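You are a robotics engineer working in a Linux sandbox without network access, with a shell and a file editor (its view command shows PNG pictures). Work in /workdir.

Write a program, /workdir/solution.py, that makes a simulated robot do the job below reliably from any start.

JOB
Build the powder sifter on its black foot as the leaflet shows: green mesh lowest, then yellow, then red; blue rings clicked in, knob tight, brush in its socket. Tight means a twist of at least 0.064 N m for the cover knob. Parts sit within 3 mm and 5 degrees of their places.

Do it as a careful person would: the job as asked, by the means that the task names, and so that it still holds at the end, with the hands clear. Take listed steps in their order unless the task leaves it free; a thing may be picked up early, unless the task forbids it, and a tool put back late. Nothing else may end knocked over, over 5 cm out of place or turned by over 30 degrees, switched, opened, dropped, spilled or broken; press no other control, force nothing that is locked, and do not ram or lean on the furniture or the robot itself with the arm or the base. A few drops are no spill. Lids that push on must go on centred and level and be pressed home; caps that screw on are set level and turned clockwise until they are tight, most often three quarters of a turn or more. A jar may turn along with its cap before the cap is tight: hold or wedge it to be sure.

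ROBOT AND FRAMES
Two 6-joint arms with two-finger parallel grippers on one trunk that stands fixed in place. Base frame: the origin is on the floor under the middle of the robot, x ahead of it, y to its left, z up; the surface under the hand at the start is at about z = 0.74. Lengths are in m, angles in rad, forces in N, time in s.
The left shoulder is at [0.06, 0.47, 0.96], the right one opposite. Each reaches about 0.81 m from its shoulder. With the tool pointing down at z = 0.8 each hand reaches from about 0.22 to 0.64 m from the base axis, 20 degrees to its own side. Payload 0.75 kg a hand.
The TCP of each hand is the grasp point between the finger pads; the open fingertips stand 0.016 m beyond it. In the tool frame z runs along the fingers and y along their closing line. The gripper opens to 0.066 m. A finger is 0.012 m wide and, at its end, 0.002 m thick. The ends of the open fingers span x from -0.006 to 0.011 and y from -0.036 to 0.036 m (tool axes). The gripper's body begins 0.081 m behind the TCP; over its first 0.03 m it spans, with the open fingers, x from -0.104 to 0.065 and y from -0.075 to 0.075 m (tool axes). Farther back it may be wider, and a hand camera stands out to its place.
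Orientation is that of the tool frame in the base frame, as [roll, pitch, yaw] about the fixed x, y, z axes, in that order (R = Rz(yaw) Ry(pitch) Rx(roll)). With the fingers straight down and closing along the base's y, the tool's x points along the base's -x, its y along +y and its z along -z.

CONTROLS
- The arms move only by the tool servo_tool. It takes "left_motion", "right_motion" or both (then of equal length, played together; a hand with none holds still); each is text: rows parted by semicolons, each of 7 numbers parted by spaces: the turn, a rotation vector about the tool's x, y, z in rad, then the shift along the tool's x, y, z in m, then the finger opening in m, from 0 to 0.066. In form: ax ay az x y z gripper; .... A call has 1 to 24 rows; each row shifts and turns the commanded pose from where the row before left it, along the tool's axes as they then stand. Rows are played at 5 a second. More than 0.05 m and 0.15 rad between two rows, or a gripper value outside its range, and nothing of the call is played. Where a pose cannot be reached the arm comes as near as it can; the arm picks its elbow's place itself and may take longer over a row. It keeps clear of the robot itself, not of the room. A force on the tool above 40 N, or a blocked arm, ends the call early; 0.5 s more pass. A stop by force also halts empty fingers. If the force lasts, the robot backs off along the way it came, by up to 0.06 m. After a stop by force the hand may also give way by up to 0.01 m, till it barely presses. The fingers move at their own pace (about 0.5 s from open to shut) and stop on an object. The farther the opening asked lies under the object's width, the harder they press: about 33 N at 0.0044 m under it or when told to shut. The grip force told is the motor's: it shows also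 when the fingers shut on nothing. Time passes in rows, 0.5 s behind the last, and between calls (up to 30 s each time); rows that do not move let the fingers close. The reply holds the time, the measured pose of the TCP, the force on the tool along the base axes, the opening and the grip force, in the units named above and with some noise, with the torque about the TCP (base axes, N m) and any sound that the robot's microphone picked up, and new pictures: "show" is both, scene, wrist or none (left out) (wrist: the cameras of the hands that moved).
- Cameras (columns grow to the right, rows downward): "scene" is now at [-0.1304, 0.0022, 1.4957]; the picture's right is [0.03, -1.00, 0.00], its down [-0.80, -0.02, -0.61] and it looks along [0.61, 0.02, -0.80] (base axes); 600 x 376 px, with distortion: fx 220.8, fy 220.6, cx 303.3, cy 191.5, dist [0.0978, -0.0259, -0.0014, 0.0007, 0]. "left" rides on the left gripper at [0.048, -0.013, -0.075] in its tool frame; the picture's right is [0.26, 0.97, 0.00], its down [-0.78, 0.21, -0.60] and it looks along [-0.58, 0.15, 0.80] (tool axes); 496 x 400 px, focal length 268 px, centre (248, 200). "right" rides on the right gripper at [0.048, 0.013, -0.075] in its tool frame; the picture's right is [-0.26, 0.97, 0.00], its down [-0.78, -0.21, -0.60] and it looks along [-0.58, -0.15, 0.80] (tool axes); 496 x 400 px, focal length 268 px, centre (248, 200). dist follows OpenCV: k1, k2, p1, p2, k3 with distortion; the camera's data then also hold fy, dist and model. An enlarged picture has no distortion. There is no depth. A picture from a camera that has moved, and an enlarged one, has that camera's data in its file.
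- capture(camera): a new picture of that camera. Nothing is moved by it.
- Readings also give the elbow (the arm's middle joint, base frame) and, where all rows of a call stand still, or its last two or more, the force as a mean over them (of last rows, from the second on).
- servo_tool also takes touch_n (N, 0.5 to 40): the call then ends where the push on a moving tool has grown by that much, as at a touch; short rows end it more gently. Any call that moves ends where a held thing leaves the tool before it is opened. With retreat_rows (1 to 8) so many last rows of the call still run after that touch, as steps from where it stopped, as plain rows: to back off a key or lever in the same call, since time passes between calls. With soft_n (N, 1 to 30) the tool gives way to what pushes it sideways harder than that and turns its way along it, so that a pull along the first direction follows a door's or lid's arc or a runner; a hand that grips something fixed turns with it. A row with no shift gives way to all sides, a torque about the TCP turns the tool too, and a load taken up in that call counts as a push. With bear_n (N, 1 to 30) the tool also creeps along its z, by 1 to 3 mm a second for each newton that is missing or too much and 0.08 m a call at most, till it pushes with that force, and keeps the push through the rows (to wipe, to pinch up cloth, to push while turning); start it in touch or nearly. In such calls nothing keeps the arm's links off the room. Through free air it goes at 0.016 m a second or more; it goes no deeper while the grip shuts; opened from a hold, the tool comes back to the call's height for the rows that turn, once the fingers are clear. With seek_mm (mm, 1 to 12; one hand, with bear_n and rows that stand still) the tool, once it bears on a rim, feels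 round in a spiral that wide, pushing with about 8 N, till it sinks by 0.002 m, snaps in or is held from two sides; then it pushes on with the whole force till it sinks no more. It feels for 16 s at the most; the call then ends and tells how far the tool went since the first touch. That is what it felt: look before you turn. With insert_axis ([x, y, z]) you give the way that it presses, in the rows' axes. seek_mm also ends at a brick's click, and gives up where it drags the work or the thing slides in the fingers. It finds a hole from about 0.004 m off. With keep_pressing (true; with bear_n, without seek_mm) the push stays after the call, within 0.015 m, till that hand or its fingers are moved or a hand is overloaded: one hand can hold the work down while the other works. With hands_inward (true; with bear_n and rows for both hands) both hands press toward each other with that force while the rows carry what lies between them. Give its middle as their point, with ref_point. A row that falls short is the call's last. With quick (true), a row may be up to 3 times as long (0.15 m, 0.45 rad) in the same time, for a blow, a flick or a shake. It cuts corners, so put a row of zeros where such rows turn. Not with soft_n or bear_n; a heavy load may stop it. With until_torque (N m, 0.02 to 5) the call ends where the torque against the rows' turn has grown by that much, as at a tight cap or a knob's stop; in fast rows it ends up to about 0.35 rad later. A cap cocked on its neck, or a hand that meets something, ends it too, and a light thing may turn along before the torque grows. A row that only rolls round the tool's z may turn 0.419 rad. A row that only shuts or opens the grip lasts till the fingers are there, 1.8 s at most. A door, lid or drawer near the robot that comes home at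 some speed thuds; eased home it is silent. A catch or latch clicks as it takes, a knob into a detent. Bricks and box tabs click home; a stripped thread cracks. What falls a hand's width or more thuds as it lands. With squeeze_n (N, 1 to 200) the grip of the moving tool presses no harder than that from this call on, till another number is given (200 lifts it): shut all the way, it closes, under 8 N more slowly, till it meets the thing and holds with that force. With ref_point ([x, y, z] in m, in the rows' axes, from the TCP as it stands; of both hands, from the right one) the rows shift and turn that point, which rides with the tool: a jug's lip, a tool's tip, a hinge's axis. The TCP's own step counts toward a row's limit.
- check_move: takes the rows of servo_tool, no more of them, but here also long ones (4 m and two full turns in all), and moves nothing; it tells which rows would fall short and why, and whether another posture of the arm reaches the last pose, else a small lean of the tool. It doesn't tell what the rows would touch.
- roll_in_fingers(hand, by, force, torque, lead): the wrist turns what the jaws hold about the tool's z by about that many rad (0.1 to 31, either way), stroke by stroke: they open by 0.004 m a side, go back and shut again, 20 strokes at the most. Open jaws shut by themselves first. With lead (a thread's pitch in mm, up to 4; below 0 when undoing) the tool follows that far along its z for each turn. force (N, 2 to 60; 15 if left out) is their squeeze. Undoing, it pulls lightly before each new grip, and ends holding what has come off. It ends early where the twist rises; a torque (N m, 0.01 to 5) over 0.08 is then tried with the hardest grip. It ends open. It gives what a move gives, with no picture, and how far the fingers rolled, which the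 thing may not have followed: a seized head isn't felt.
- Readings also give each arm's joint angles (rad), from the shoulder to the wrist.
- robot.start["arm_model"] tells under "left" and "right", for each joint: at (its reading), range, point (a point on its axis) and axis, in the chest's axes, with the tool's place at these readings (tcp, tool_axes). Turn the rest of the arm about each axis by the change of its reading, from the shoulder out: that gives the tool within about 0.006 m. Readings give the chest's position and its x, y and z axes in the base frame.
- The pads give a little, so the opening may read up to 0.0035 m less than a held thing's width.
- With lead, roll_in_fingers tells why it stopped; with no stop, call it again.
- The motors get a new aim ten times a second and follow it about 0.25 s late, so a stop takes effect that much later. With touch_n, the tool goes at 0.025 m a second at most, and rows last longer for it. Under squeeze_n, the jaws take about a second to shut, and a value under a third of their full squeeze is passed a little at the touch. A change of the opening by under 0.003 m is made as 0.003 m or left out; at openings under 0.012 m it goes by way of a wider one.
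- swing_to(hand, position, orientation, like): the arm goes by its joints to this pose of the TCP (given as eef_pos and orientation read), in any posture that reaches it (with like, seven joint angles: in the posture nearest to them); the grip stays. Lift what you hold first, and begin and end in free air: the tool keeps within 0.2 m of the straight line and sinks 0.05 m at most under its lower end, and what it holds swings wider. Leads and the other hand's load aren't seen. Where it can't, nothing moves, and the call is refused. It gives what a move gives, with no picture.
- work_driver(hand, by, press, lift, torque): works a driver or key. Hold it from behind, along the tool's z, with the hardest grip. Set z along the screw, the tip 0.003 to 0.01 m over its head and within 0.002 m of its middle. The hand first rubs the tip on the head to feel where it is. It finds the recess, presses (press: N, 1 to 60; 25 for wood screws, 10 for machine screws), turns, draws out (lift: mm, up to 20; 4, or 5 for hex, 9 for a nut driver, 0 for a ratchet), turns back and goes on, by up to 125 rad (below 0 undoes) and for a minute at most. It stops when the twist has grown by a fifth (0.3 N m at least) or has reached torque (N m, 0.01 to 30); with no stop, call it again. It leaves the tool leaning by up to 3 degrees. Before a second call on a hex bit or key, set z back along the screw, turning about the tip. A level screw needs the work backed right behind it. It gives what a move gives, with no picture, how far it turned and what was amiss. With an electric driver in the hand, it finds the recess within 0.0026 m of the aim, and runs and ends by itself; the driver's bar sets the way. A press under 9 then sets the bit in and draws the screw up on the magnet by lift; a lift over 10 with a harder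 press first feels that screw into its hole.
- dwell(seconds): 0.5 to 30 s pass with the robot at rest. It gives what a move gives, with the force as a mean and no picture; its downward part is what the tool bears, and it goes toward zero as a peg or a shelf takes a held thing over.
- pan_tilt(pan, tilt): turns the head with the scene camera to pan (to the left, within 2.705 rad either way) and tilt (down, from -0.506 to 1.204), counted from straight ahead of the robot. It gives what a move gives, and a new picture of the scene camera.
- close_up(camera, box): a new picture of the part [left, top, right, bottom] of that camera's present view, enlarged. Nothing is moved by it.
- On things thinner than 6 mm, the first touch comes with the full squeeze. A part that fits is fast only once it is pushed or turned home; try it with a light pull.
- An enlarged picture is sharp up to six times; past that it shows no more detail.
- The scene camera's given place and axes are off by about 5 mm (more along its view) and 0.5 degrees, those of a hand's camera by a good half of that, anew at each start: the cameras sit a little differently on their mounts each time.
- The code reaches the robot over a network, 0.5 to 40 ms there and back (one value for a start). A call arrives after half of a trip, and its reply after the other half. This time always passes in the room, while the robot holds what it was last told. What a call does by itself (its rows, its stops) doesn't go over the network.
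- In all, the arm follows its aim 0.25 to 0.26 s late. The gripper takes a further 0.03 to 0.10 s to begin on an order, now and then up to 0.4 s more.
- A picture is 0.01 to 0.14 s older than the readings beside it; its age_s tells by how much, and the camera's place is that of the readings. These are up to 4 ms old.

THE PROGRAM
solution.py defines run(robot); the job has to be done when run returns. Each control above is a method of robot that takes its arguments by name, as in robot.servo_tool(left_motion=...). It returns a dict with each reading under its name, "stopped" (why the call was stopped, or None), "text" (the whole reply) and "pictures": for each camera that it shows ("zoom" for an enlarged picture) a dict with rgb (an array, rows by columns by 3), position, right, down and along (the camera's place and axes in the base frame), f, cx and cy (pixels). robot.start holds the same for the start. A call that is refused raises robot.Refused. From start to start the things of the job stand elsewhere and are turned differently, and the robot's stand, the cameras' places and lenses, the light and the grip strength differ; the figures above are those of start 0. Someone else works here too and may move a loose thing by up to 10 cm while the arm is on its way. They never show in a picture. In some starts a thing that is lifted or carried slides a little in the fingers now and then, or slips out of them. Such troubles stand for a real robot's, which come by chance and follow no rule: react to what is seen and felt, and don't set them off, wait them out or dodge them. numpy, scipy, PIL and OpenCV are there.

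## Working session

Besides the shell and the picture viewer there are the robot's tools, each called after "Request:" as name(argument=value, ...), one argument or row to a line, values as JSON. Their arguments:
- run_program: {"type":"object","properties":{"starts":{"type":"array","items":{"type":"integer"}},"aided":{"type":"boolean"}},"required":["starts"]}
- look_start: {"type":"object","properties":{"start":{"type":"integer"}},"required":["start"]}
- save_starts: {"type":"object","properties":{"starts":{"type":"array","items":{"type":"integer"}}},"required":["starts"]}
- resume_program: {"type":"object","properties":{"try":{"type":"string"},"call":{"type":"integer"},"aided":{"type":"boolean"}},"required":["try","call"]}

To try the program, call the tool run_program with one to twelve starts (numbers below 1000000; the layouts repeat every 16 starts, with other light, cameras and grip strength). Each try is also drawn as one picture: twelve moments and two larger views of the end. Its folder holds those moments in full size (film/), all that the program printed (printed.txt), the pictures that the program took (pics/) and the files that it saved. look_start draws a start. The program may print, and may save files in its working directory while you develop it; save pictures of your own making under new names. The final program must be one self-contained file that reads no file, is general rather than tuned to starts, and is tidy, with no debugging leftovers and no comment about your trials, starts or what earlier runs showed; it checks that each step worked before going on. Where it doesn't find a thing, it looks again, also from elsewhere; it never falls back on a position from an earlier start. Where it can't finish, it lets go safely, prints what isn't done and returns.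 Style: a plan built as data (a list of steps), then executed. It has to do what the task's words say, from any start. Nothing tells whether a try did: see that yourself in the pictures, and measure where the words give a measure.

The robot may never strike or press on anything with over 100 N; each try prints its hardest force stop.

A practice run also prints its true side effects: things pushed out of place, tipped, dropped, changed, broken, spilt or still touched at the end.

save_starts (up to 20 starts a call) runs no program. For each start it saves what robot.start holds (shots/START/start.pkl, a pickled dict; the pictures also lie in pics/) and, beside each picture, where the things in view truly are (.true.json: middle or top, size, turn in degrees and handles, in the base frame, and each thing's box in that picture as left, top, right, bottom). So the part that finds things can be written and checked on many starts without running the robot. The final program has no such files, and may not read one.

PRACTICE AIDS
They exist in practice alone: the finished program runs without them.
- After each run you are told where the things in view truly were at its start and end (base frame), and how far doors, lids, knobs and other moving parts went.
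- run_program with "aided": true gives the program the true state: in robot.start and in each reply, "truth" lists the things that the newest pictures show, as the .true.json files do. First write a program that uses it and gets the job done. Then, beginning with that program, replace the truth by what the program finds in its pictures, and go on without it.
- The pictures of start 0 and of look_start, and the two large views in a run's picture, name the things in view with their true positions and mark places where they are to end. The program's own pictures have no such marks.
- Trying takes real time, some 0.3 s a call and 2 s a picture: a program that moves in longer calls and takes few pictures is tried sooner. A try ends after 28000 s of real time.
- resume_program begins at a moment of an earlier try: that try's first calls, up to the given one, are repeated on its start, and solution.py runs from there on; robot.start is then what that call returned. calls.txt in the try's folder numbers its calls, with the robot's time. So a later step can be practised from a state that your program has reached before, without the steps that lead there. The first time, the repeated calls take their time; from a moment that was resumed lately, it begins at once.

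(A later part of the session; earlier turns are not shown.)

View /tmp/m.png

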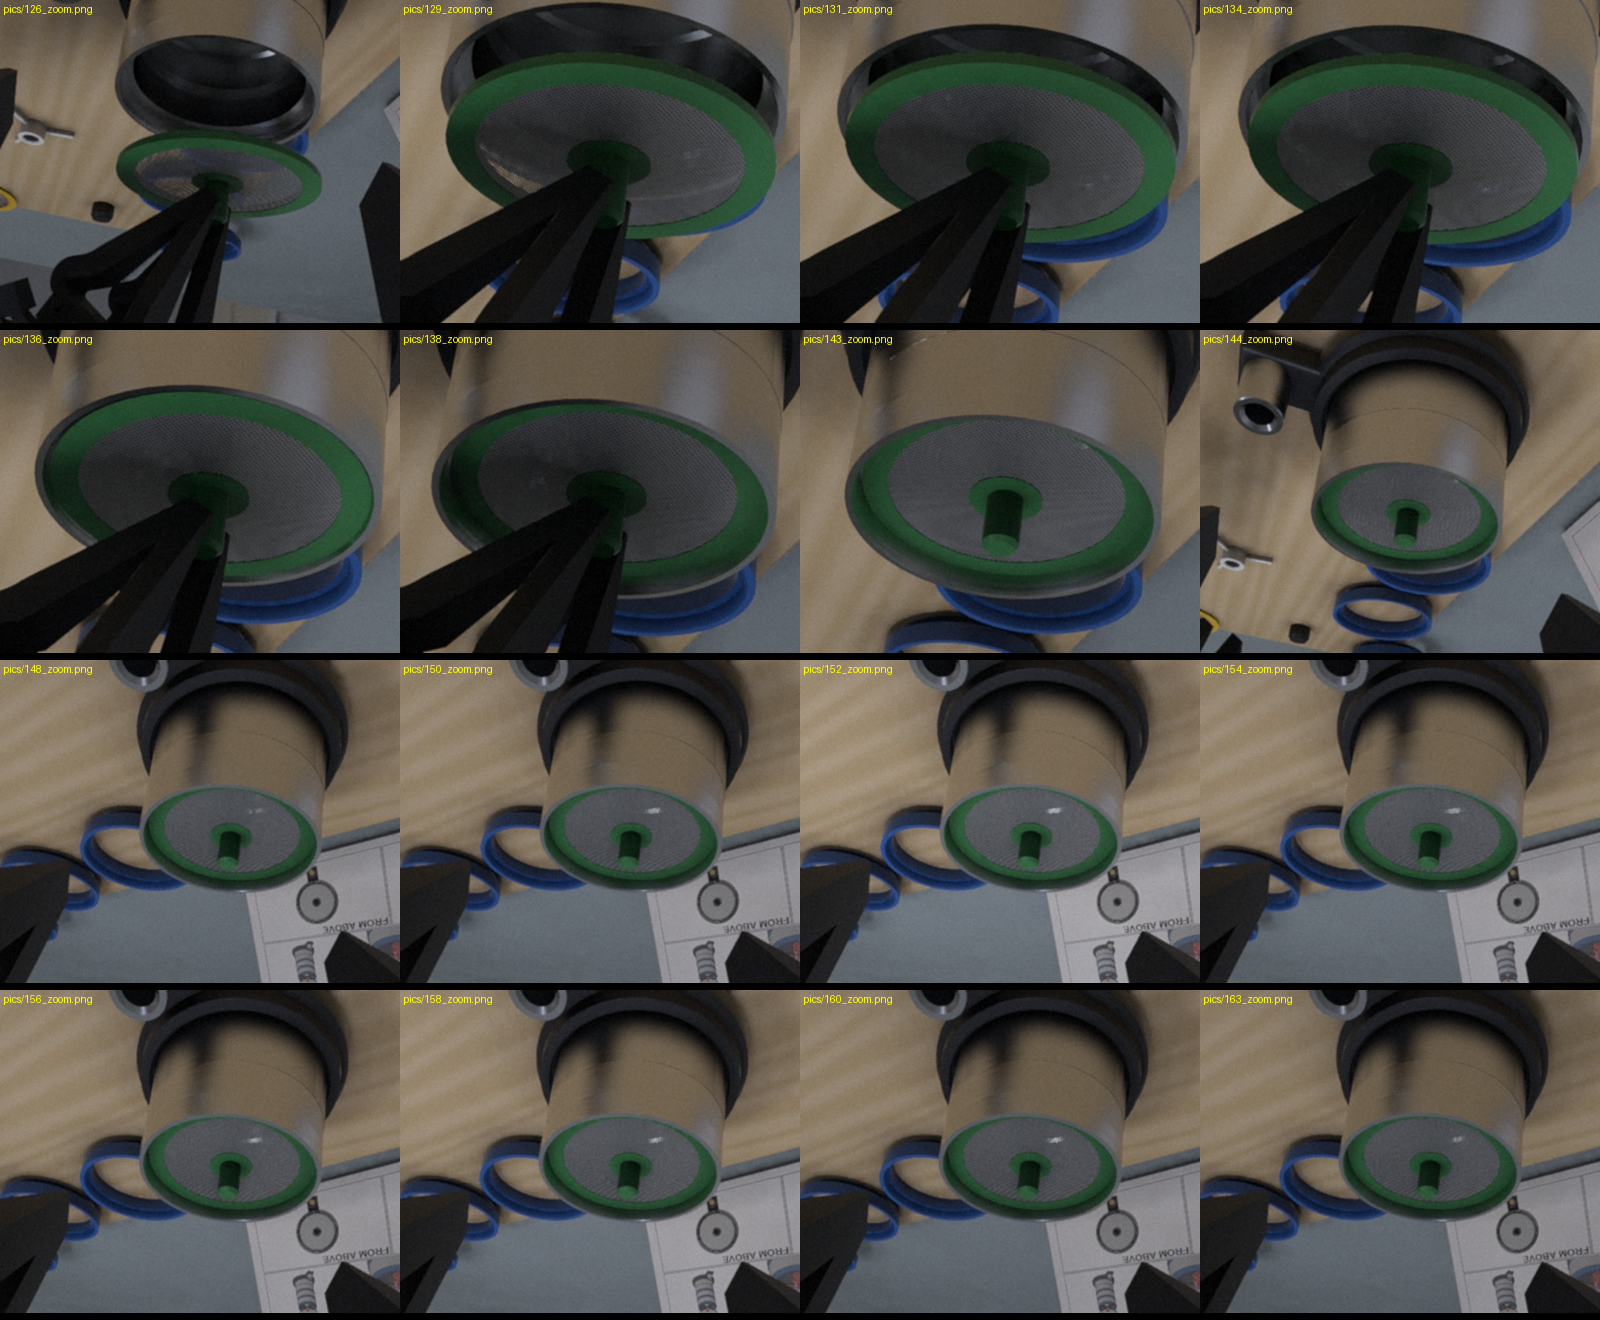

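```bash
cd /workdir; sed -n 1345,1700p solution.py
```

```text
        for _ in range(5):
            down = min(self.height - step.left, 10 * MM)
            due -= down
            self.arm.glide(self.shift(0.5 * ways[-1] * [1, 1, 0] - down * UP), step=0.003)
            ways.append(self.see())
            rim = self.height + step.shape.radius * max(self.seen.tilt - 0.45 * DEG, 0)
            entered |= rim < step.depth - max(0.25 * step.depth, 1.6 * MM)
            if self.height < step.left + 1.5 * MM or self.height > due + 3.5 * MM or self.seen.tilt > 2.5 * step.slant:
                break
        return None if entered else (ways[1] + 0.01 * self.seen.axis) * [1, 1, 0]

    def ease_on(self):
        """Edges a knob that has caught on its stud to the middle; lifted, it might take the cover along."""
        for _ in range(10):
            if self.height < self.step.left + 2.2 * MM:
                return True
            self.arm.glide(self.shift(unit((self.seat.p - self.seen.p) * [1, 1, 0]) * 1.3 * MM - 0.2 * MM * UP))
            self.see()
        return False

    def lower(self):
        """Lowers the part till little is left of its way, and begins anew if it catches at its first touch."""
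        step, lead = self.step, np.zeros(3)
        for _ in range(4):
            self.line_up(lead)
            way = self.sink(lead)
            if way is None or (step.screws and self.ease_on()):
                return
            lead = np.clip(lead + 0.6 * way, -2 * MM, 2 * MM)
            self.arm.rise(UP * max(step.depth + 0.012 - self.height, 0.005))
        raise Setback('the %s catches on the %s' % (step.name, self.base.shape.name))


class Screwing:
    """Turns the knob home.  A leaning wrist can't roll it, so the whole hand goes round it, stroke by stroke."""
    LIGHT, FIRM = 6, 14     # N, pushes that keep the cover from turning along: on the way down, and at the end
    SQUEEZE = 25            # N
    TIGHT = 0.085           # N m over the twist of the running knob
    CLEAR = 0.056           # opening of the fingers as they come and go

    def __init__(self, arm, knob, step, tools):
        self.arm, self.seat, self.tools = arm, step.seat, tools
        self.knob, self.height = knob, step.left    # its pose by the arm's readings, and its height over its seat
        self.home = None                            # where it would be if the stack stood true
        self.trail = None                           # the aim in the tool's frame, at the stroke's beginning
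        self.poses = [knob * tool for tool in tools]
        joints = np.array([arm.model.joints(pose) for pose in self.poses])
        self.leads = np.tanh(np.gradient(joints, axis=0) / 0.008) * 0.62 * Arm.FRICTION

    @property
    def drift(self):
        return (self.knob.p - self.home) * [1, 1, 0]

    def aims(self, sense):
        """The aims for the stroke, forward or back, which lead each joint by its friction."""
        joints = [self.arm.solve(pose) for pose in self.poses]
        return [self.arm.model.forward(q - self.arm.sag(q) + sense * lead) for q, lead in zip(joints, self.leads)]

    def see(self, reach=0.008, heights=()):
        """Finds the cover, and the knob on its axis near the last height or one of these."""
        guess = self.knob.raised(-self.seat - self.height)
        view = self.arm.rig.look(self.arm.side, around(guess, COVER.radius + reach, 0, 0.05))
        cover = find(COVER, guess, view, reach, 2 * DEG + 2 * reach, [(KNOB, self.knob)])
        guesses = [cover.pose.raised(self.seat + height) for height in (self.height, *heights)]
        for leeway in np.array([(0.5, 0.5, 2), (2.5, 2.5, 2)]) * MM:
            knob = max((fit(KNOB, guess, view, leeway, 0.1 * DEG) for guess in guesses), key=lambda one: one.score)
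            if knob.score > 0.33:
                break
        if min(cover.score, knob.score) < 0.3:
            raise Setback('the knob is not seen on the cover')
        self.knob = Pose.standing(knob.pose.p, cover.pose.axis)
        self.height = cover.pose.into(knob.pose.p)[2] - self.seat

    def go(self, aims):
        if self.arm.follow(aims):
            raise Setback('the %s arm was stopped at the knob' % self.arm.side)

    def go_back(self):
        """Returns to the stroke's beginning.  The true aim creeps with each call; how the hand trails it doesn't."""
        arm = self.arm
        self.go(self.aims(-1)[::-1])
        self.trail = self.trail or arm.pose.inverse() * arm.aim
        arm.aim = arm.aim.towards(arm.pose * self.trail, 0.6)

    def pinch(self):
        self.arm.grip(0.0, 1, squeeze_n=self.SQUEEZE)
        if abs(self.arm.width - KNOB.thickness) > 5 * MM:
            raise Setback('the knob is not between the fingers')

    def release(self, opening=KNOB.opening):
        self.arm.grip(opening, 1, squeeze_n=200)

    def approach(self, offset):
        """Comes down to the knob, which stands off by that much, and sets the stroke about its true place."""
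        middle = len(self.tools) // 2
        self.release(self.CLEAR)
        for reach in (0.03, 0.008):
            self.see(reach, (0, 3 * MM))
        self.poses = [self.knob.raised(0.01) * tool for tool in self.tools]
        self.arm.glide(self.aims(-1)[middle], step=0.012)
        self.go(self.aims(-1)[middle::-1])
        for _ in range(3):
            if self.rehearse() < 1.5 * MM:
                break
        self.home = self.knob.p - offset
        self.poses = [pose.shifted(-offset) for pose in self.poses]

    def rehearse(self):
        """Goes through a stroke with open fingers, and corrects its poses by what is seen; returns the worst miss."""
        aims, stations = self.aims(1), range(1, len(self.tools))
        reached, knobs = [], []
        for index in stations:
            self.go([aims[index]])
            reached.append(self.arm.pose)
            if index % 3 == 1 or index == stations[-1]:
                self.see()
                knobs.append((index, *self.knob.p, *self.knob.axis))
        indices, *columns = np.transpose(knobs)
        worst = 0
        for index, pose in zip(stations, reached):
            knob = np.array([np.interp(index, indices, column) for column in columns])
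            wanted = Pose.standing(knob[:3], knob[3:]) * self.tools[index]
            miss, twist = wanted.p - pose.p, rotvec(wanted.R @ pose.R.T) * [1, 1, 0]
            self.poses[index] = self.poses[index].turned(twist, self.poses[index].p).shifted(miss)
            worst = max(worst, norm(miss))
        self.poses[0] = self.poses[1] * self.tools[1].inverse() * self.tools[0]
        self.trail = None
        self.go_back()
        return worst

    def stroke(self, push, trim):
        """Grips, turns while pushing down and leaning by trim, lets go and looks; returns the twist that was read."""
        arm, aims, before = self.arm, self.aims(1), self.height
        pressed = [arm.pressing(aim.shifted(trim), push) for aim in aims]
        self.go(aims[:2])
        self.pinch()
        self.go([aims[1].towards(pressed[1], 0.6)] + pressed[2:])
        twist = arm.read('ft_torque') @ self.knob.axis
        self.go([aims[-1].shifted(trim)])
        self.release()
        self.see()
        self.poses = [pose.shifted(UP * (self.height - before)) for pose in self.poses]
        self.go_back()
        return twist

    def run_down(self):
        """Strokes till the knob is down, sinks no more and has twice taken the full twist."""
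        half_turn = int(np.ceil(np.pi / norm(rotvec(self.tools[2].R @ self.tools[-1].R.T))))       # in strokes
        heights, pushes, twists, idle, trim = [self.height], [self.LIGHT], [], 0, np.zeros(3)
        for _ in range(24 * half_turn):
            twists.append(self.stroke(pushes[-1], trim))
            heights.append(self.height)
            trim = np.clip(trim - 0.35 * self.drift, -4 * MM, 4 * MM)
            sinks = len(twists) < half_turn or heights[-1 - half_turn] - self.height > 0.2 * MM
            down = self.height < 0.6 * MM
            idle += down and not sinks and self.LIGHT not in pushes[-half_turn:]
            tight = min(twists[-2:]) - np.percentile(twists, 40) > self.TIGHT and heights[-2] - self.height < 0.15 * MM
            if down and (tight or idle > 4):
                return
            pushes.append(self.LIGHT if sinks and not down else self.FIRM)
        raise Setback('the knob does not go down')

    def centre(self):
        """Takes the play out of the stack: fingers that shut on the knob move it along their closing line."""
        trim = np.zeros(3)
        for gain in (0.5, 0.8, 0.6, 0.6, 0.5):
            trim = np.clip(trim - gain * self.drift, -3 * MM, 3 * MM)
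            aims = [aim.shifted(trim) for aim in self.aims(1)]
            for part in (aims[:2], aims[2:]):
                self.go(part)
                self.pinch()
                self.release()
            self.see()
            if norm(self.drift) < 0.7 * MM:
                break
            self.go_back()

    def leave(self):
        self.release(self.CLEAR)
        self.arm.rise(0.04 * UP)


# -------------------------------------------------------------------- work

class Builder:
    """Carries out the steps, and knows what lies about and what has been built."""

    def __init__(self, robot, plan):
        self.rig = Rig(robot)
        self.arms = list(self.rig.arms.values())
        self.left_to_do = list(plan)
        self.loose, self.built = [], []
        self.hold = None
        self.vacated = []                                       # places on the board that parts were taken from
        self.tried = []                                         # the grips (arm, lean, side) tried in this step
        self.shunned = []                                       # the holds in which its part would not go in
        self.delivered = False                                  # whether the step's part may lie on the stack
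        self.disturbed = False                                  # whether the board has to be surveyed anew
        self.tight = False                                      # whether the knob is
        self.centrings = 0                                      # tries at centring the stack since then
        self.scene_error = np.zeros(3)                          # of the scene camera's given place
        self.watchers = {arm: Eye(arm) for arm in self.arms}    # of a hand that stands back from the stack
        self.carriers = {arm: Eye(arm) for arm in self.arms}    # of a hand that is over it

    def other(self, arm):
        return self.rig.arms[OTHER[arm.side]]

    def topmost(self, shape):
        return [thing for thing in self.built if thing.shape is shape][-1]

    def seat(self, step):
        return self.topmost(step.base).pose.raised(step.seat)

    def marks(self, step):
        return [self.topmost(shape) for shape in step.marks]

    # ------------------------------------------------------------ getting about

    def space(self, without=()):
        return Space([thing for thing in self.built + self.loose if thing not in without], self.built[:1])

    def space_at_seat(self, step):
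        """The free space for a hand at the step's seat; its grips suit what lies under that."""
        under = [thing for thing in self.built if thing.shape is not SOCKET and step.shape is not BRUSH]
        return self.space(under + [thing for thing in self.loose if self.beneath(thing)])

    def beneath(self, thing):
        return [part for part in self.built if norm((thing.pose.p - part.pose.p)[:2]) < part.shape.radius]

    def space_at(self, thing):
        """The free space for a hand that takes the thing from the board, or off the stack."""
        return self.space([thing] + self.beneath(thing))

    def body(self, arm):
        return self.hold.body() if self.hold and self.hold.arm is arm else hand_points(arm.width)

    def park(self, arm):
        if norm(arm.pose.p - parking_pose(arm).p) > 0.04:
            self.swing(arm, parking_pose(arm))

    def swing(self, arm, goal):
        for stop in route(arm, arm.against_sag(goal), self.body(arm), self.space()):
            arm.swing(*stop)

    def travel(self, arm, goal, make_room=True):
        """Swings to the goal, after parking the other arm if it is in the way."""
        other, body = self.other(arm), self.body(arm)
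        way = poses_along(arm, route(arm, arm.against_sag(goal), body, self.space()))
        if make_room and min(distance_between(pose.out(body), other.pose.out(self.body(other))) for pose in way) < 0.06:
            self.park(other)
        try:
            self.swing(arm, goal)
        except Refusal:
            self.park(other)
            self.park(arm)
            self.swing(arm, goal)

    def post(self, arm, target, others):
        """Brings a hand to where it watches the target, clear of those points."""
        self.travel(arm, best_post(arm, target, self.space(), others), make_room=False)
        if arm.opening != WIDE:
            arm.grip(WIDE, 2)
        return self.watchers[arm]

    # ------------------------------------------------------------------ finding

    def missing(self):
        """The kinds of the parts that are still needed, but have not been found."""
        known = [thing.kind for thing in self.loose + ([self.hold.thing] if self.hold else [])]
        return list((Counter(step.kind for step in self.left_to_do) - Counter(known)).elements())

    def overview(self):
        for arm in self.arms:
            self.park(arm)
        view = self.rig.panorama()
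        view.pose = view.pose.shifted(-self.scene_error)
        return view

    def get_bearings(self):
        """Finds the foot and the parts with the scene camera, and ties their places to what the hands see."""
        view = self.overview()
        for arm in self.arms:
            self.rig.measure_mount(arm)
        self.built = search(view, [(FOOT, None)], [])
        if not self.built:
            raise Setback('the foot is not to be seen')
        foot = self.built[0]
        sight = foot.pose.p - view.pose.p
        nearer = sight * (BOARD - foot.pose.p[2]) / sight[2]
        foot.pose, view.pose = Pose(foot.pose.p + nearer), view.pose.shifted(nearer)
        self.loose = survey(view, self.missing(), self.built)
        errors, sockets = [], []
        for arm in self.arms:
            eye = self.post(arm, foot.middle, self.other(arm).pose.out(hand_points(WIDE)))
            eye.anchor = HERE
            eye.settle_on([foot], [], 0.05)
            errors.append((foot.pose.p - eye.anchor.into(foot.pose.p)) * [1, 1, 0])
            socket = Thing(SOCKET, foot.pose.shifted(SOCKET_ON_FOOT))
            sockets.append(find(SOCKET, socket.pose, eye.look(0.02, socket), 0.02, 0.1 * DEG, as_hiders([foot])))
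            self.park(arm)
        way = sum((found.pose.p - foot.pose.p) * found.score ** 4 for found in sockets)
        self.built.append(Thing(SOCKET, foot.pose.shifted(about(2, azimuth_of(-way)) @ SOCKET_ON_FOOT)))
        error = np.mean(errors, axis=0)
        self.scene_error += error - nearer
        for thing in self.built + self.loose:
            thing.pose = thing.pose.shifted(-error)
        for eye in self.watchers.values():
            eye.anchor = eye.anchor.shifted(-error)

    def look_for(self, kind):
        """Surveys the board anew, and then with the hands' cameras till a part of the kind is found."""
        view = self.overview()
        self.loose = [thing for thing in self.loose if self.delivered and self.beneath(thing)]
        self.loose += survey(view, self.missing(), self.built)
        self.disturbed = False
        for arm in self.arms:
            for lookout in lookouts(arm, self.built[0].pose.p):
                if any(thing.kind == kind for thing in self.loose):
                    return
                self.travel(arm, lookout)
                self.loose += search(self.rig.look(arm.side), [kind], self.built + self.loose)
        if not any(thing.kind == kind for thing in self.loose):
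            raise Setback('the %s is nowhere to be seen' % kind[0].name)

    def sight(self, arm, shape, guess, reach, tilt):
        """Where the hand's own camera finds a part, by that hand's readings."""
        view = self.rig.look(arm.side, around(guess, shape.radius + reach, 0, shape.height))
        found = find(shape, guess, view, reach, tilt)
        if found.score < (0.36 if shape.small or shape is MESH else 0.28):
            raise Lost('the %s is not where it was' % shape.name)
        return found.pose

    # ------------------------------------------------------------------ picking

    def best_put(self, step, arm, lean, side):
        cost, put = best_put(arm, step.shape, self.seat(step), step.depth + HOVER, lean, side, self.space_at_seat(step))
        if put and step.clicks:
            seat = self.seat(step)
            cost += max(best_press(self.other(arm), seat, seat * put.tool, self.space(self.built))[0] - 3, 0)
        cost += 0.7 * self.tried.count((arm, lean, side))
        return cost + 3 * sum(hold.arm is arm and hold.lean >= lean for hold in self.shunned), put

    def carries(self, step, things):
        """The ways to take one of the things to the seat in one hand: cost, thing, arm and grasp."""
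        ways = [(np.inf, None, None, None)]
        for arm in self.arms:
            for lean, side in step.grips:
                cost = self.best_put(step, arm, lean, side)[0]
                cost += 1.5 * lean + (0.8 if side * arm.model.shoulder[1] < 0 else 0)
                for thing in things if cost < np.inf else ():
                    more, grasp = best_pick(arm, thing, lean, side, self.space_at(thing))
                    ways.append((cost + more, thing, arm, grasp))
        return ways

    def free_spots(self, thing):
        """Poses on the board, near the foot or where parts have lain, at which there is room for the thing."""
```

```bash
cd /workdir; sed -n 1700,2081p solution.py
```

```text
        """Poses on the board, near the foot or where parts have lain, at which there is room for the thing."""
        spots = self.built[0].pose.p + [(x, y, 0) for x in (-0.14, -0.08, -0.02, 0.04) for y in np.arange(-5, 6) * 0.05]
        spots = np.vstack([spots, *self.vacated])
        gaps = self.space([thing]).gaps(spots) - thing.shape.bulk[:, 0].max()
        return [Pose(spot) for spot, gap in zip(spots, gaps) if gap > min(0.02, gaps.max() - 0.005)]

    def relay_spot(self, step, thing, arm, grasp):
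        """The best spot to set the thing down on for a better carry: cost of both moves, pose and grasp."""
        space, options = self.space([thing]), [(np.inf, None, None)]
        onward = [(hand, *grip, self.best_put(step, hand, *grip)[0]) for hand in self.arms for grip in step.grips]
        onward = sorted((way for way in onward if way[3] < np.inf), key=lambda way: way[3] + 1.5 * way[1])[:3]
        for spot in self.free_spots(thing):
            cost, put = best_put(arm, step.shape, spot, HOVER, grasp.lean, grasp.side, space)
            if cost < np.inf:
                ways = [more + best_pick(hand, Thing(step.shape, spot), *grip, space)[0]
                        for hand, *grip, more in onward]
                options.append((cost + min(ways + [30]), spot, put))
        return min(options, key=lambda option: option[0])

    def choose(self, step):
        """The thing, arm and grasp to begin with, and whether they take it all the way to its seat."""
        things = [thing for thing in self.loose if thing.kind == step.kind]
        things = [thing for thing in things if self.beneath(thing)] or things
        cost, *direct = min(self.carries(step, things), key=lambda way: way[0])
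        if cost < 4.5 or (cost < np.inf and step.shape is BRUSH):
            return (*direct, True)
        picks = [(*best_pick(arm, thing, lean, side, self.space_at(thing)), thing, arm)
                 for thing in things for arm in self.arms for lean, side in step.grips]
        picks = [pick for pick in picks if pick[0] < np.inf]
        picks.sort(key=lambda pick: pick[0] + 3 * abs(pick[1].lean - 22 * DEG))
        for more, grasp, thing, arm in picks[:4] if step.shape is not BRUSH else ():
            if more + self.relay_spot(step, thing, arm, grasp)[0] + 2 < cost:
                return thing, arm, grasp, False
        if cost == np.inf:
            raise Lost('there is no way to take the %s' % step.name)
        return (*direct, True)

    def fetch(self, step):
        """Takes a part for the step in a grip that suits its seat, by way of the board if need be."""
        for _ in range(5):
            if self.disturbed or not any(thing.kind == step.kind for thing in self.loose):
                self.look_for(step.kind)
            thing, arm, grasp, direct = self.choose(step)
            self.tried.append((arm, grasp.lean, grasp.side))
            self.travel(arm, best_view(arm, thing, thing.pose * grasp.tool, self.space()))
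            if arm.opening != thing.shape.opening:
                arm.grip(thing.shape.opening)
            before = thing.pose
            thing.pose = self.sight(arm, thing.shape, before, 0.03, (12 if thing.shape is SWEEPER else 5) * DEG)
            cost, grasp = best_pick(arm, thing, grasp.lean, grasp.side, self.space_at(thing), as_it_stands=True)
            if cost == np.inf or norm(thing.pose.axis - before.axis) > 8 * DEG:
                continue
            self.pick(arm, thing, grasp)
            if direct:
                return
            self.put_aside(step)
        raise Setback('the %s could not be brought into a good grip' % step.name)

    def pick(self, arm, thing, grasp):
        """Brings the fingers over the thing, lowers them, grips and lifts."""
        shape, part = thing.shape, thing.pose
        gap = 0.015 if shape is BRUSH else max(shape.height - shape.pinch_height, 0.008) + 0.012
        self.swing(arm, (part * grasp.tool).shifted((gap + 0.018) * part.axis))
        over = arm.against_sag((part * grasp.tool).shifted(gap * part.axis))
        for _ in range(4):
            arm.come_down_to(over, part.axis)
            part = self.sight(arm, shape, part, 0.01, 2 * DEG)
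            wanted = (part * grasp.tool).shifted(gap * part.axis)
            miss = wanted.p - arm.pose.p
            if norm(np.cross(miss, part.axis)) < 1.6 * MM:
                break
            over = arm.aim.turned(rotvec(wanted.R @ arm.pose.R.T), arm.aim.p).shifted(miss)
        for left in (5 * MM, 0):
            miss = (part * grasp.tool).p - arm.pose.p
            down = min(miss @ part.axis + left, -0.1 * MM)
            arm.glide(arm.aim.shifted(down * part.axis + 0.5 * (miss - (miss @ part.axis) * part.axis)), step=0.005)
            if left:
                part = self.sight(arm, shape, part, 0.006, 1 * DEG)
        arm.grip(0.0, 4)
        if not max(0.6 * shape.thickness - 2.5 * MM, 0.5 * MM) < arm.width < shape.thickness + 3 * MM:
            arm.grip(shape.opening)
            raise Lost('the %s was missed' % shape.name)
        self.hold, self.delivered = Hold(arm, thing, grasp), False
        self.loose.remove(thing)
        self.vacated.append(np.append(thing.pose.p[:2], BOARD))
        arm.rise(UP * (0.045 if shape is BRUSH else 0.03))
        self.hold.check()

    def put_aside(self, step):
        """Sets the held part down on the board, where it is easy to take again."""
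        hold = self.hold
        arm, thing = hold.arm, hold.thing
        cost, spot, put = self.relay_spot(step, thing, arm, hold)
        if cost == np.inf:
            raise Setback('there is no room to set the %s down' % step.name)
        tool = spot * put.tool
        self.travel(arm, tool.shifted(0.045 * UP))
        hold.check()
        arm.come_down_to(arm.against_sag(tool.shifted(0.02 * UP)))
        arm.follow(arm.line(arm.aim, arm.aim.shifted(-0.035 * UP), 0.004), touch_n=4)
        thing.pose = Pose(np.append(hold.pose.p[:2], BOARD))
        self.loose.append(thing)
        self.delivered = False
        self.let_go(0.0)

    def let_go(self, depth):
        arm, shape = self.hold.arm, self.hold.shape
        arm.grip(shape.thickness + 12 * MM)
        self.hold = None
        if shape is BRUSH:
            arm.glide(arm.aim.shifted(0.015 * UP).raised(-0.05), step=0.012)
        else:
            arm.rise(UP * (shape.height - shape.pinch_height + depth + 0.012))

    # ------------------------------------------------------------------ building

    def watch(self, arm, step, others):
        """Posts a hand where its camera sees the step's seat, clear of those points, and ties it to the stack."""
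        watcher = self.post(arm, self.seat(step).p + UP * (step.depth + 0.5 * step.shape.middle), others)
        watcher.settle_on(self.marks(step), self.built)
        return watcher

    def place(self, step):
        """Brings the held part over its seat and fits it, while the other hand watches; returns that hand's eye."""
        hold, seat = self.hold, self.seat(step)
        arm, own = hold.arm, self.carriers[hold.arm]
        cost, put = self.best_put(step, arm, hold.lean, hold.side)
        if cost == np.inf:
            raise Setback('the %s is not held so that it reaches its seat' % step.name)
        hover = seat.raised(step.depth + HOVER) * put.tool
        body = hand_points(step.shape.thickness)
        taken = np.vstack([pose.out(body) for pose in (seat * put.tool, hover, waiting_pose(hover))])
        bias = own.anchor.into(hover.p) - hover.p
        self.travel(arm, waiting_pose(hover).shifted(bias))
        hold.check()
        watcher = self.watch(self.other(arm), step, taken)
        hold.check()
        self.delivered = True
        self.swing(arm, waiting_pose(hover).shifted(bias))
        arm.swing(arm.against_sag(hover.shifted(bias)))
        placing = Placing(step, self.topmost(step.base), self.marks(step), self.built, hold, watcher, own)
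        placing.lower()
        if step.clicks:
            self.click_in(placing)
        else:
            self.let_go(step.depth)
        self.swing(arm, waiting_pose(hover))
        return watcher

    def click_in(self, placing):
        """Presses a ring home with the holding hand on one side and the other hand's fingertips opposite."""
        arm, seat, height = placing.arm, placing.seat, placing.height
        other, eye = self.other(arm), placing.watcher
        rests = {arm: placing.shift(UP * (1.5 * MM - height))}
        tool = placing.own.anchor * arm.pose
        cost, press = best_press(other, seat, tool, self.space(self.built))
        if cost == np.inf:
            raise Setback('there is no way to press with both hands')
        spot = press.out(HEEL) - seat.p
        post, hover = other.aim, (eye.anchor.inverse() * press).shifted(0.022 * UP)
        other.swing(other.against_sag(hover.raised(-0.07)))
        other.glide(other.against_sag(hover), step=0.02, opening=0.0)
        ring = eye.anchor.inverse() * seat.raised(height)
        for attempt in range(4):
            ring = self.sight(other, RING.in_fingers(seat.inverse() * tool, arm.width), ring, 0.02, 3 * DEG)
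            miss = ring.out(spot) - other.pose.out(HEEL)
            if attempt and norm(np.cross(miss, ring.axis)) < 2 * MM:
                break
            other.come_down_to(other.aim.shifted(miss + 0.008 * ring.axis))
            miss = -0.008 * ring.axis
        rests[other] = other.aim.shifted(miss + (1.5 * MM - height) * UP)
        self.rig.move_together(rests, (0.4, 0.7, 0.9, 1))
        level = other.pose.p[2]
        for force in (4, 7, 9, 11, 13, 15):
            self.rig.move_together({hand: hand.pressing(rest, force) for hand, rest in rests.items()}, (0.5, 1, 1, 1))
            if self.clicked() or other.pose.p[2] < level - 9 * MM:
                break
        self.rig.move_together(rests, (0.5, 1, 1))
        if self.clicked():
            self.let_go(placing.step.depth)
        other.rise(0.015 * UP)
        other.glide(other.aim.raised(-0.07), step=0.025, opening=WIDE)
        other.swing(post)
        if not self.clicked():
            raise Setback('the ring did not click')

    def clicked(self):
        """Whether a snap has been heard since the last part was added."""
        return self.rig.snaps > 0

    def inspect(self, step, watcher):
        """Where the watcher sees the step's part on the stack, seated or askew; None if it doesn't."""
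        placed, base, hiders = Thing(step.shape, self.seat(step)), self.topmost(step.base), as_hiders(self.built)
        view = watcher.look(0.01, placed)
        found = find(step.shape, placed.pose, view, 0.008, 3 * DEG, hiders)
        least = 0.4
        if step.covers:         # a bare base looks much like the part, but still more like itself
            least = max(least, fit(base.shape, base.pose, view, MM, 0.3 * DEG, as_hiders(self.built, base)).score)
        if found.score > least and step.sits(found.pose, placed.pose):
            return found.pose
        fits = [found for found in find_askew(step.shape, placed.pose, watcher.look(0.032, placed), hiders)
                if found.score > least and found.pose.p[2] > placed.pose.p[2] - 5 * MM]
        return max(fits, key=lambda found: found.merit).pose if fits else None

    def overlook(self, arm, stack):
        """Posts a hand where its camera sees all of the stack, and ties it to the foot."""
        self.park(self.other(arm))
        eye = self.post(arm, stack[0].pose.p + 0.07 * UP, self.other(arm).pose.out(hand_points(WIDE)))
        eye.settle_on(stack[:1], stack)
        return eye

    def review(self, arm, step):
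        """Posts a hand to inspect the step's part.  If that may hide or mimic its base, the foot is seen first."""
        self.park(self.other(arm))
        others = self.other(arm).pose.out(hand_points(WIDE))
        if not step.covers:
            return self.watch(arm, step, others)
        stack, base = self.built + [Thing(step.shape, self.seat(step))], self.topmost(step.base)
        self.overlook(arm, stack)
        eye = self.post(arm, stack[-1].middle, others)
        with suppress(Setback):
            eye.tie(eye.look(0.01, base), base, 0.01, DEG, stack)
        return eye

    def confirm(self, step, watcher=None):
        """Whether the part sits in its place, seen from both sides if need be; if it doesn't, it counts as loose."""
        self.loose = [thing for thing in self.loose if thing.kind != step.kind or not self.beneath(thing)]
        seen = watcher and self.inspect(step, watcher)
        for arm in self.arms:
            if not (seen and step.sits(seen, self.seat(step))):
                seen = self.inspect(step, self.review(arm, step)) or seen
        if seen and step.sits(seen, self.seat(step)) and (self.clicked() or not step.clicks):
            return True
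        if seen:
            self.loose.append(Thing(step.shape, seen, step.colour))
        self.delivered, self.disturbed = bool(seen), not seen
        return False

    def stack_offset(self, place):
        """How far the knob stands off that place on the foot's axis, by the crossed sights of both hands."""
        top = Thing(KNOB, place)
        weights, pulls = np.zeros((3, 3)), np.zeros(3)
        for arm in self.arms:
            eye = self.overlook(arm, self.built)
            found = find(KNOB, place, eye.look(0.014, top), 0.009, 0.5 * DEG, as_hiders(self.built))
            if found.score > 0.36 and norm(found.pose.p - place.p) < 0.012:
                sight = unit(top.pose.p - eye.place)
                weight = np.eye(3) - 0.98 * np.outer(sight, sight)
                weights, pulls = weights + weight, pulls + weight @ (found.pose.p - top.pose.p)
        return np.linalg.solve(weights + 0.03 * np.eye(3), pulls) * [1, 1, 0]

    def reach_knob(self, step, offset):
        """Brings the nearer hand to the knob, ready for strokes about the place where that should be."""
        knob = self.seat(step).raised(step.left)
        arm = min(self.arms, key=lambda arm: norm(arm.model.shoulder - knob.p))
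        self.park(self.other(arm))
        knob = self.carriers[arm].anchor.inverse() * knob
        tools = best_stroke(arm, knob, self.space_at_seat(step))
        self.travel(arm, (knob * tools[len(tools) // 2]).raised(-0.04).shifted(0.02 * UP))
        screwing = Screwing(arm, knob, step, tools)
        screwing.approach(offset)
        return screwing

    def tighten(self, step):
        """Screws the knob down till it is tight, and centres it till the stack is seen to stand true."""
        for _ in range(6):
            offset = self.stack_offset(self.seat(step).raised(0 if self.tight else 0.5 * step.left))
            if self.tight and norm(offset) < min(1.3 + 0.3 * self.centrings, 2.8) * MM:
                return
            self.centrings += 1
            screwing = self.reach_knob(step, offset)
            if not self.tight:
                screwing.run_down()
                self.tight, self.centrings = True, 1
            screwing.centre()
            screwing.leave()
        raise Setback('the stack does not stand true')

    # ---------------------------------------------------------------- the steps

    def add(self, step):
        """Adds the step's part to the stack; after a setback it takes up the work where that stands."""
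        if self.hold or not (self.delivered and self.confirm(step)):
            if not self.hold:
                self.fetch(step)
            if not self.confirm(step, self.place(step)):
                raise Setback('the %s does not sit right' % step.name)
        if step.screws:
            self.tighten(step)
        self.built.append(Thing(step.shape, self.seat(step), step.colour))
        self.left_to_do.remove(step)
        self.delivered, self.tried, self.shunned, self.rig.snaps = False, [], [], 0

    def free_hands(self):
        """Opens a hand that has no part to carry, and lifts both off what they may touch."""
        if self.hold and not self.hold.firm:
            self.hold, self.disturbed = None, True
        for arm in self.arms:
            if arm.opening == 0 and not (self.hold and self.hold.arm is arm):
                arm.grip(min(arm.width + 14 * MM, WIDE), 2, squeeze_n=200)
            if arm.aim and self.space().clearance(arm.pose, self.body(arm)) < 0.02:
                arm.back_off()

    def persist(self, action, *step):
        """Tries the action till it works.  A part that won't go in is taken anew, and a lost one is looked for."""
        for attempt in range(ATTEMPTS):
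            try:
                if attempt:
                    self.free_hands()
                if attempt and attempt % 2 == 0 and self.hold and self.hold.thing.shape is not BRUSH:
                    self.shunned.append(self.hold)
                    self.put_aside(*step)
                return action(*step)
            except Setback as setback:
                self.disturbed |= isinstance(setback, Lost)
                trouble = setback
        raise trouble

    def stand_down(self):
        """Sets down what is still held, and takes the hands away."""
        self.free_hands()
        if self.hold:
            self.put_aside(self.left_to_do[0])
        for arm in self.arms:
            self.park(arm)


# -------------------------------------------------------------------- plan

class Step:
    """One part to add, with lengths in mm.

    seat is the height of its underside over that of its base, depth the way from first touch down
    to the seat, play how far off the middle it may be lowered, and left the way left as it is let go.
    The cameras take their bearings from the marks, which are the base if none are named.
    """

    def __init__(self, shape, base, seat, depth, play, left=1.5, colour=None, marks=(), clicks=False, screws=False,
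                 least_lean=0):
        self.shape, self.base, self.colour, self.marks = shape, base, colour, marks or (base,)
        self.seat, self.depth, self.play, self.left = seat * MM, depth * MM, play * MM, left * MM
        self.clicks, self.screws = clicks, screws
        self.covers = shape.radius > MESH.radius        # whether it hides the rims of its base
        self.slant = (2.5 if shape.small else 1.3) * DEG
        self.grips = list(product(LEANS[LEANS >= least_lean * DEG], (-1, 1) if shape.pinch_radius else (0,)))
        self.kind = (shape, colour)
        self.name = ' '.join(filter(None, (colour, shape.name)))

    def sits(self, pose, seat):
        """Whether a part seen at the pose is in its seat; one that screws on need only be on its thread."""
        x, y, z = pose.p - seat.p
        highest = (8 if self.screws else 3.5 if self.shape.small else 2.5) * MM
        return np.hypot(x, y) < 6 * MM and -4 * MM < z < highest and pose.tilt < 1.8 * self.slant


def sieve(colour, base, seat):
    return [Step(FRAME, base, seat, 7, 0.9),
            Step(MESH, FRAME, 25, 12, 0.7, colour=colour),
            Step(RING, FRAME, 29.7, 7.3, 0.8, left=2.5, clicks=True),
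            Step(SWEEPER, MESH, 4, 18, 1.2, left=7, marks=(RING,))]


PLAN = [Step(PAN, FOOT, 14.4, 8.3, 1.0),
        *sieve('green', PAN, 29), *sieve('yellow', RING, 12.3), *sieve('red', RING, 12.3),
        Step(COVER, RING, 13.3, 6, 0.9),
        Step(KNOB, COVER, 23, 11, 0.9, left=6, screws=True),
        Step(BRUSH, SOCKET, -2.5, 29, 1.1, left=6, marks=(FOOT, SOCKET), least_lean=29)]


def run(robot):
    builder = Builder(robot, PLAN)
    try:
        builder.persist(builder.get_bearings)
        for step in PLAN:
            builder.persist(builder.add, step)
        print('The sifter is built.')
    except Setback as setback:
        print('Stopped, as %s. Not done: %s.' % (setback, ', '.join(step.name for step in builder.left_to_do)))
    try:
        builder.persist(builder.stand_down)
    except Setback as setback:
        print('The hands could not be taken away, as %s.' % setback)
```

```bash
cd /workdir/dev; python build.py dev; ls; ls src; cat build.py
```

```text
build.py
dbg.py
final_r25.py
final_r28.py
fing.py
geo.py
k0.py
k1.py
lg.py
lib.py
mk.py
mock.py
mockall.sh
mont.py
prof.pkl
prof.py
prof2.py
refine.py
src
src_before_restructure
src_r17
src_r19
src_r20
src_r21
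src_r22
src_r23
src_r24
state.py
t1.py
t10.py
t11.py
t12.py
t13.py
t14.py
t15.py
t16.py
t17.py
t18.py
t19.py
t2.py
t20.py
t21.py
t22.py
t23.py
t24.py
t25.py
t26.py
t27.py
t28.py
t29.py
t3.py
t30.py
t31.py
t32.py
t33.py
t34.py
t35.py
t36.py
t37.py
t38.py
t4.py
t40.py
t41.py
t42.py
t43.py
t44.py
t45.py
t46.py
t47.py
t48.py
t5.py
t6.py
t7.py
t8.py
t9.py
truthy.py
unused.py
x1.py
x10.py
x11.py
x2.py
x3.py
x4.py
x4_body.py
x5.py
x5_body.py
x6.py
x6f.py
x7.py
x7f.py
x8.py
x9.py
x9_body.py
x_base.py
x_tmp.py
a_head.py
b_parts.py
c_vision.py
d_arm.py
e_room.py
f_survey.py
g_place.py
h_work.py
z_main.py
"""build.py final | dev [experiment.py] | lib"""
import sys,glob
def text(mode,extra=None):
    s=''.join(open(f).read() for f in sorted(glob.glob('/workdir/dev/src/*.py')))
    if mode=='final':
        return ''.join(l for l in s.splitlines(True) if '#DBG' not in l).rstrip()+'\n'
    s+=open('/workdir/dev/dbg.py').read()
    if extra: s+=open(extra).read()
    if mode=='dev': s+='\nrun = spied(run)\n'
    return s
if __name__=='__main__':
    open('/workdir/solution.py','w').write(text(*sys.argv[1:]))
```

Request:
run_program(
  starts=[813],
)

```text
start 813: the program ran to its end; ended at 1317 s after 1112 calls; force stops 0; side effects: none; picture: runs/029_start813/film.png
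truly, at the start (base frame, m): sifter pan middle [0.6, 0.125, 0.77], turned -90.0 degrees; sifter frame middle [0.343, 0.051, 0.77], turned 56.0 degrees; green fine mesh middle [0.346, -0.099, 0.763], turned -161.0 degrees; lump sweeper middle [0.498, 0.216, 0.759], turned 0.0 degrees; sifter frame middle [0.38, 0.253, 0.77], turned -90.0 degrees; yellow medium mesh middle [0.387, -0.438, 0.763], turned 71.0 degrees; lump sweeper middle [0.531, 0.377, 0.759], turned -137.0 degrees; sifter frame middle [0.398, 0.453, 0.768], turned -21.0 degrees; red coarse mesh middle [0.329, -0.266, 0.763], turned -22.0 degrees; lump sweeper middle [0.453, -0.236, 0.759], turned 7.0 degrees; sifter cover middle [0.6, 0.253, 0.769], turned -90.0 degrees; sieve brush middle [0.6, 0.381, 0.811], turned -90.0 degrees; blue clamp ring middle [0.6, -0.145, 0.762], turned -90.0 degrees; blue clamp ring middle [0.6, -0.273, 0.762], turned -90.0 degrees; blue clamp ring middle [0.652, -0.413, 0.762], turned 63.0 degrees; cover knob middle [0.529, -0.389, 0.761], turned -128.0 degrees
truly, at the end (base frame, m): sifter pan middle [0.539, -0.01, 0.784], turned -162.0 degrees; sifter frame middle [0.539, -0.01, 0.814], turned 71.0 degrees; sifter frame middle [0.539, -0.01, 0.856], turned -42.0 degrees; sifter frame middle [0.539, -0.009, 0.898], turned 142.0 degrees; sifter cover middle [0.54, -0.009, 0.938], turned 97.0 degrees; sieve brush middle [0.456, -0.01, 0.825], turned -2.0 degrees; blue clamp ring middle [0.539, -0.009, 0.918], turned -150.0 degrees; blue clamp ring middle [0.539, -0.01, 0.876], turned -32.0 degrees; blue clamp ring middle [0.539, -0.01, 0.834], turned 125.0 degrees; cover knob middle [0.54, -0.009, 0.953], turned 67.0 degrees
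The sifter is built.
```

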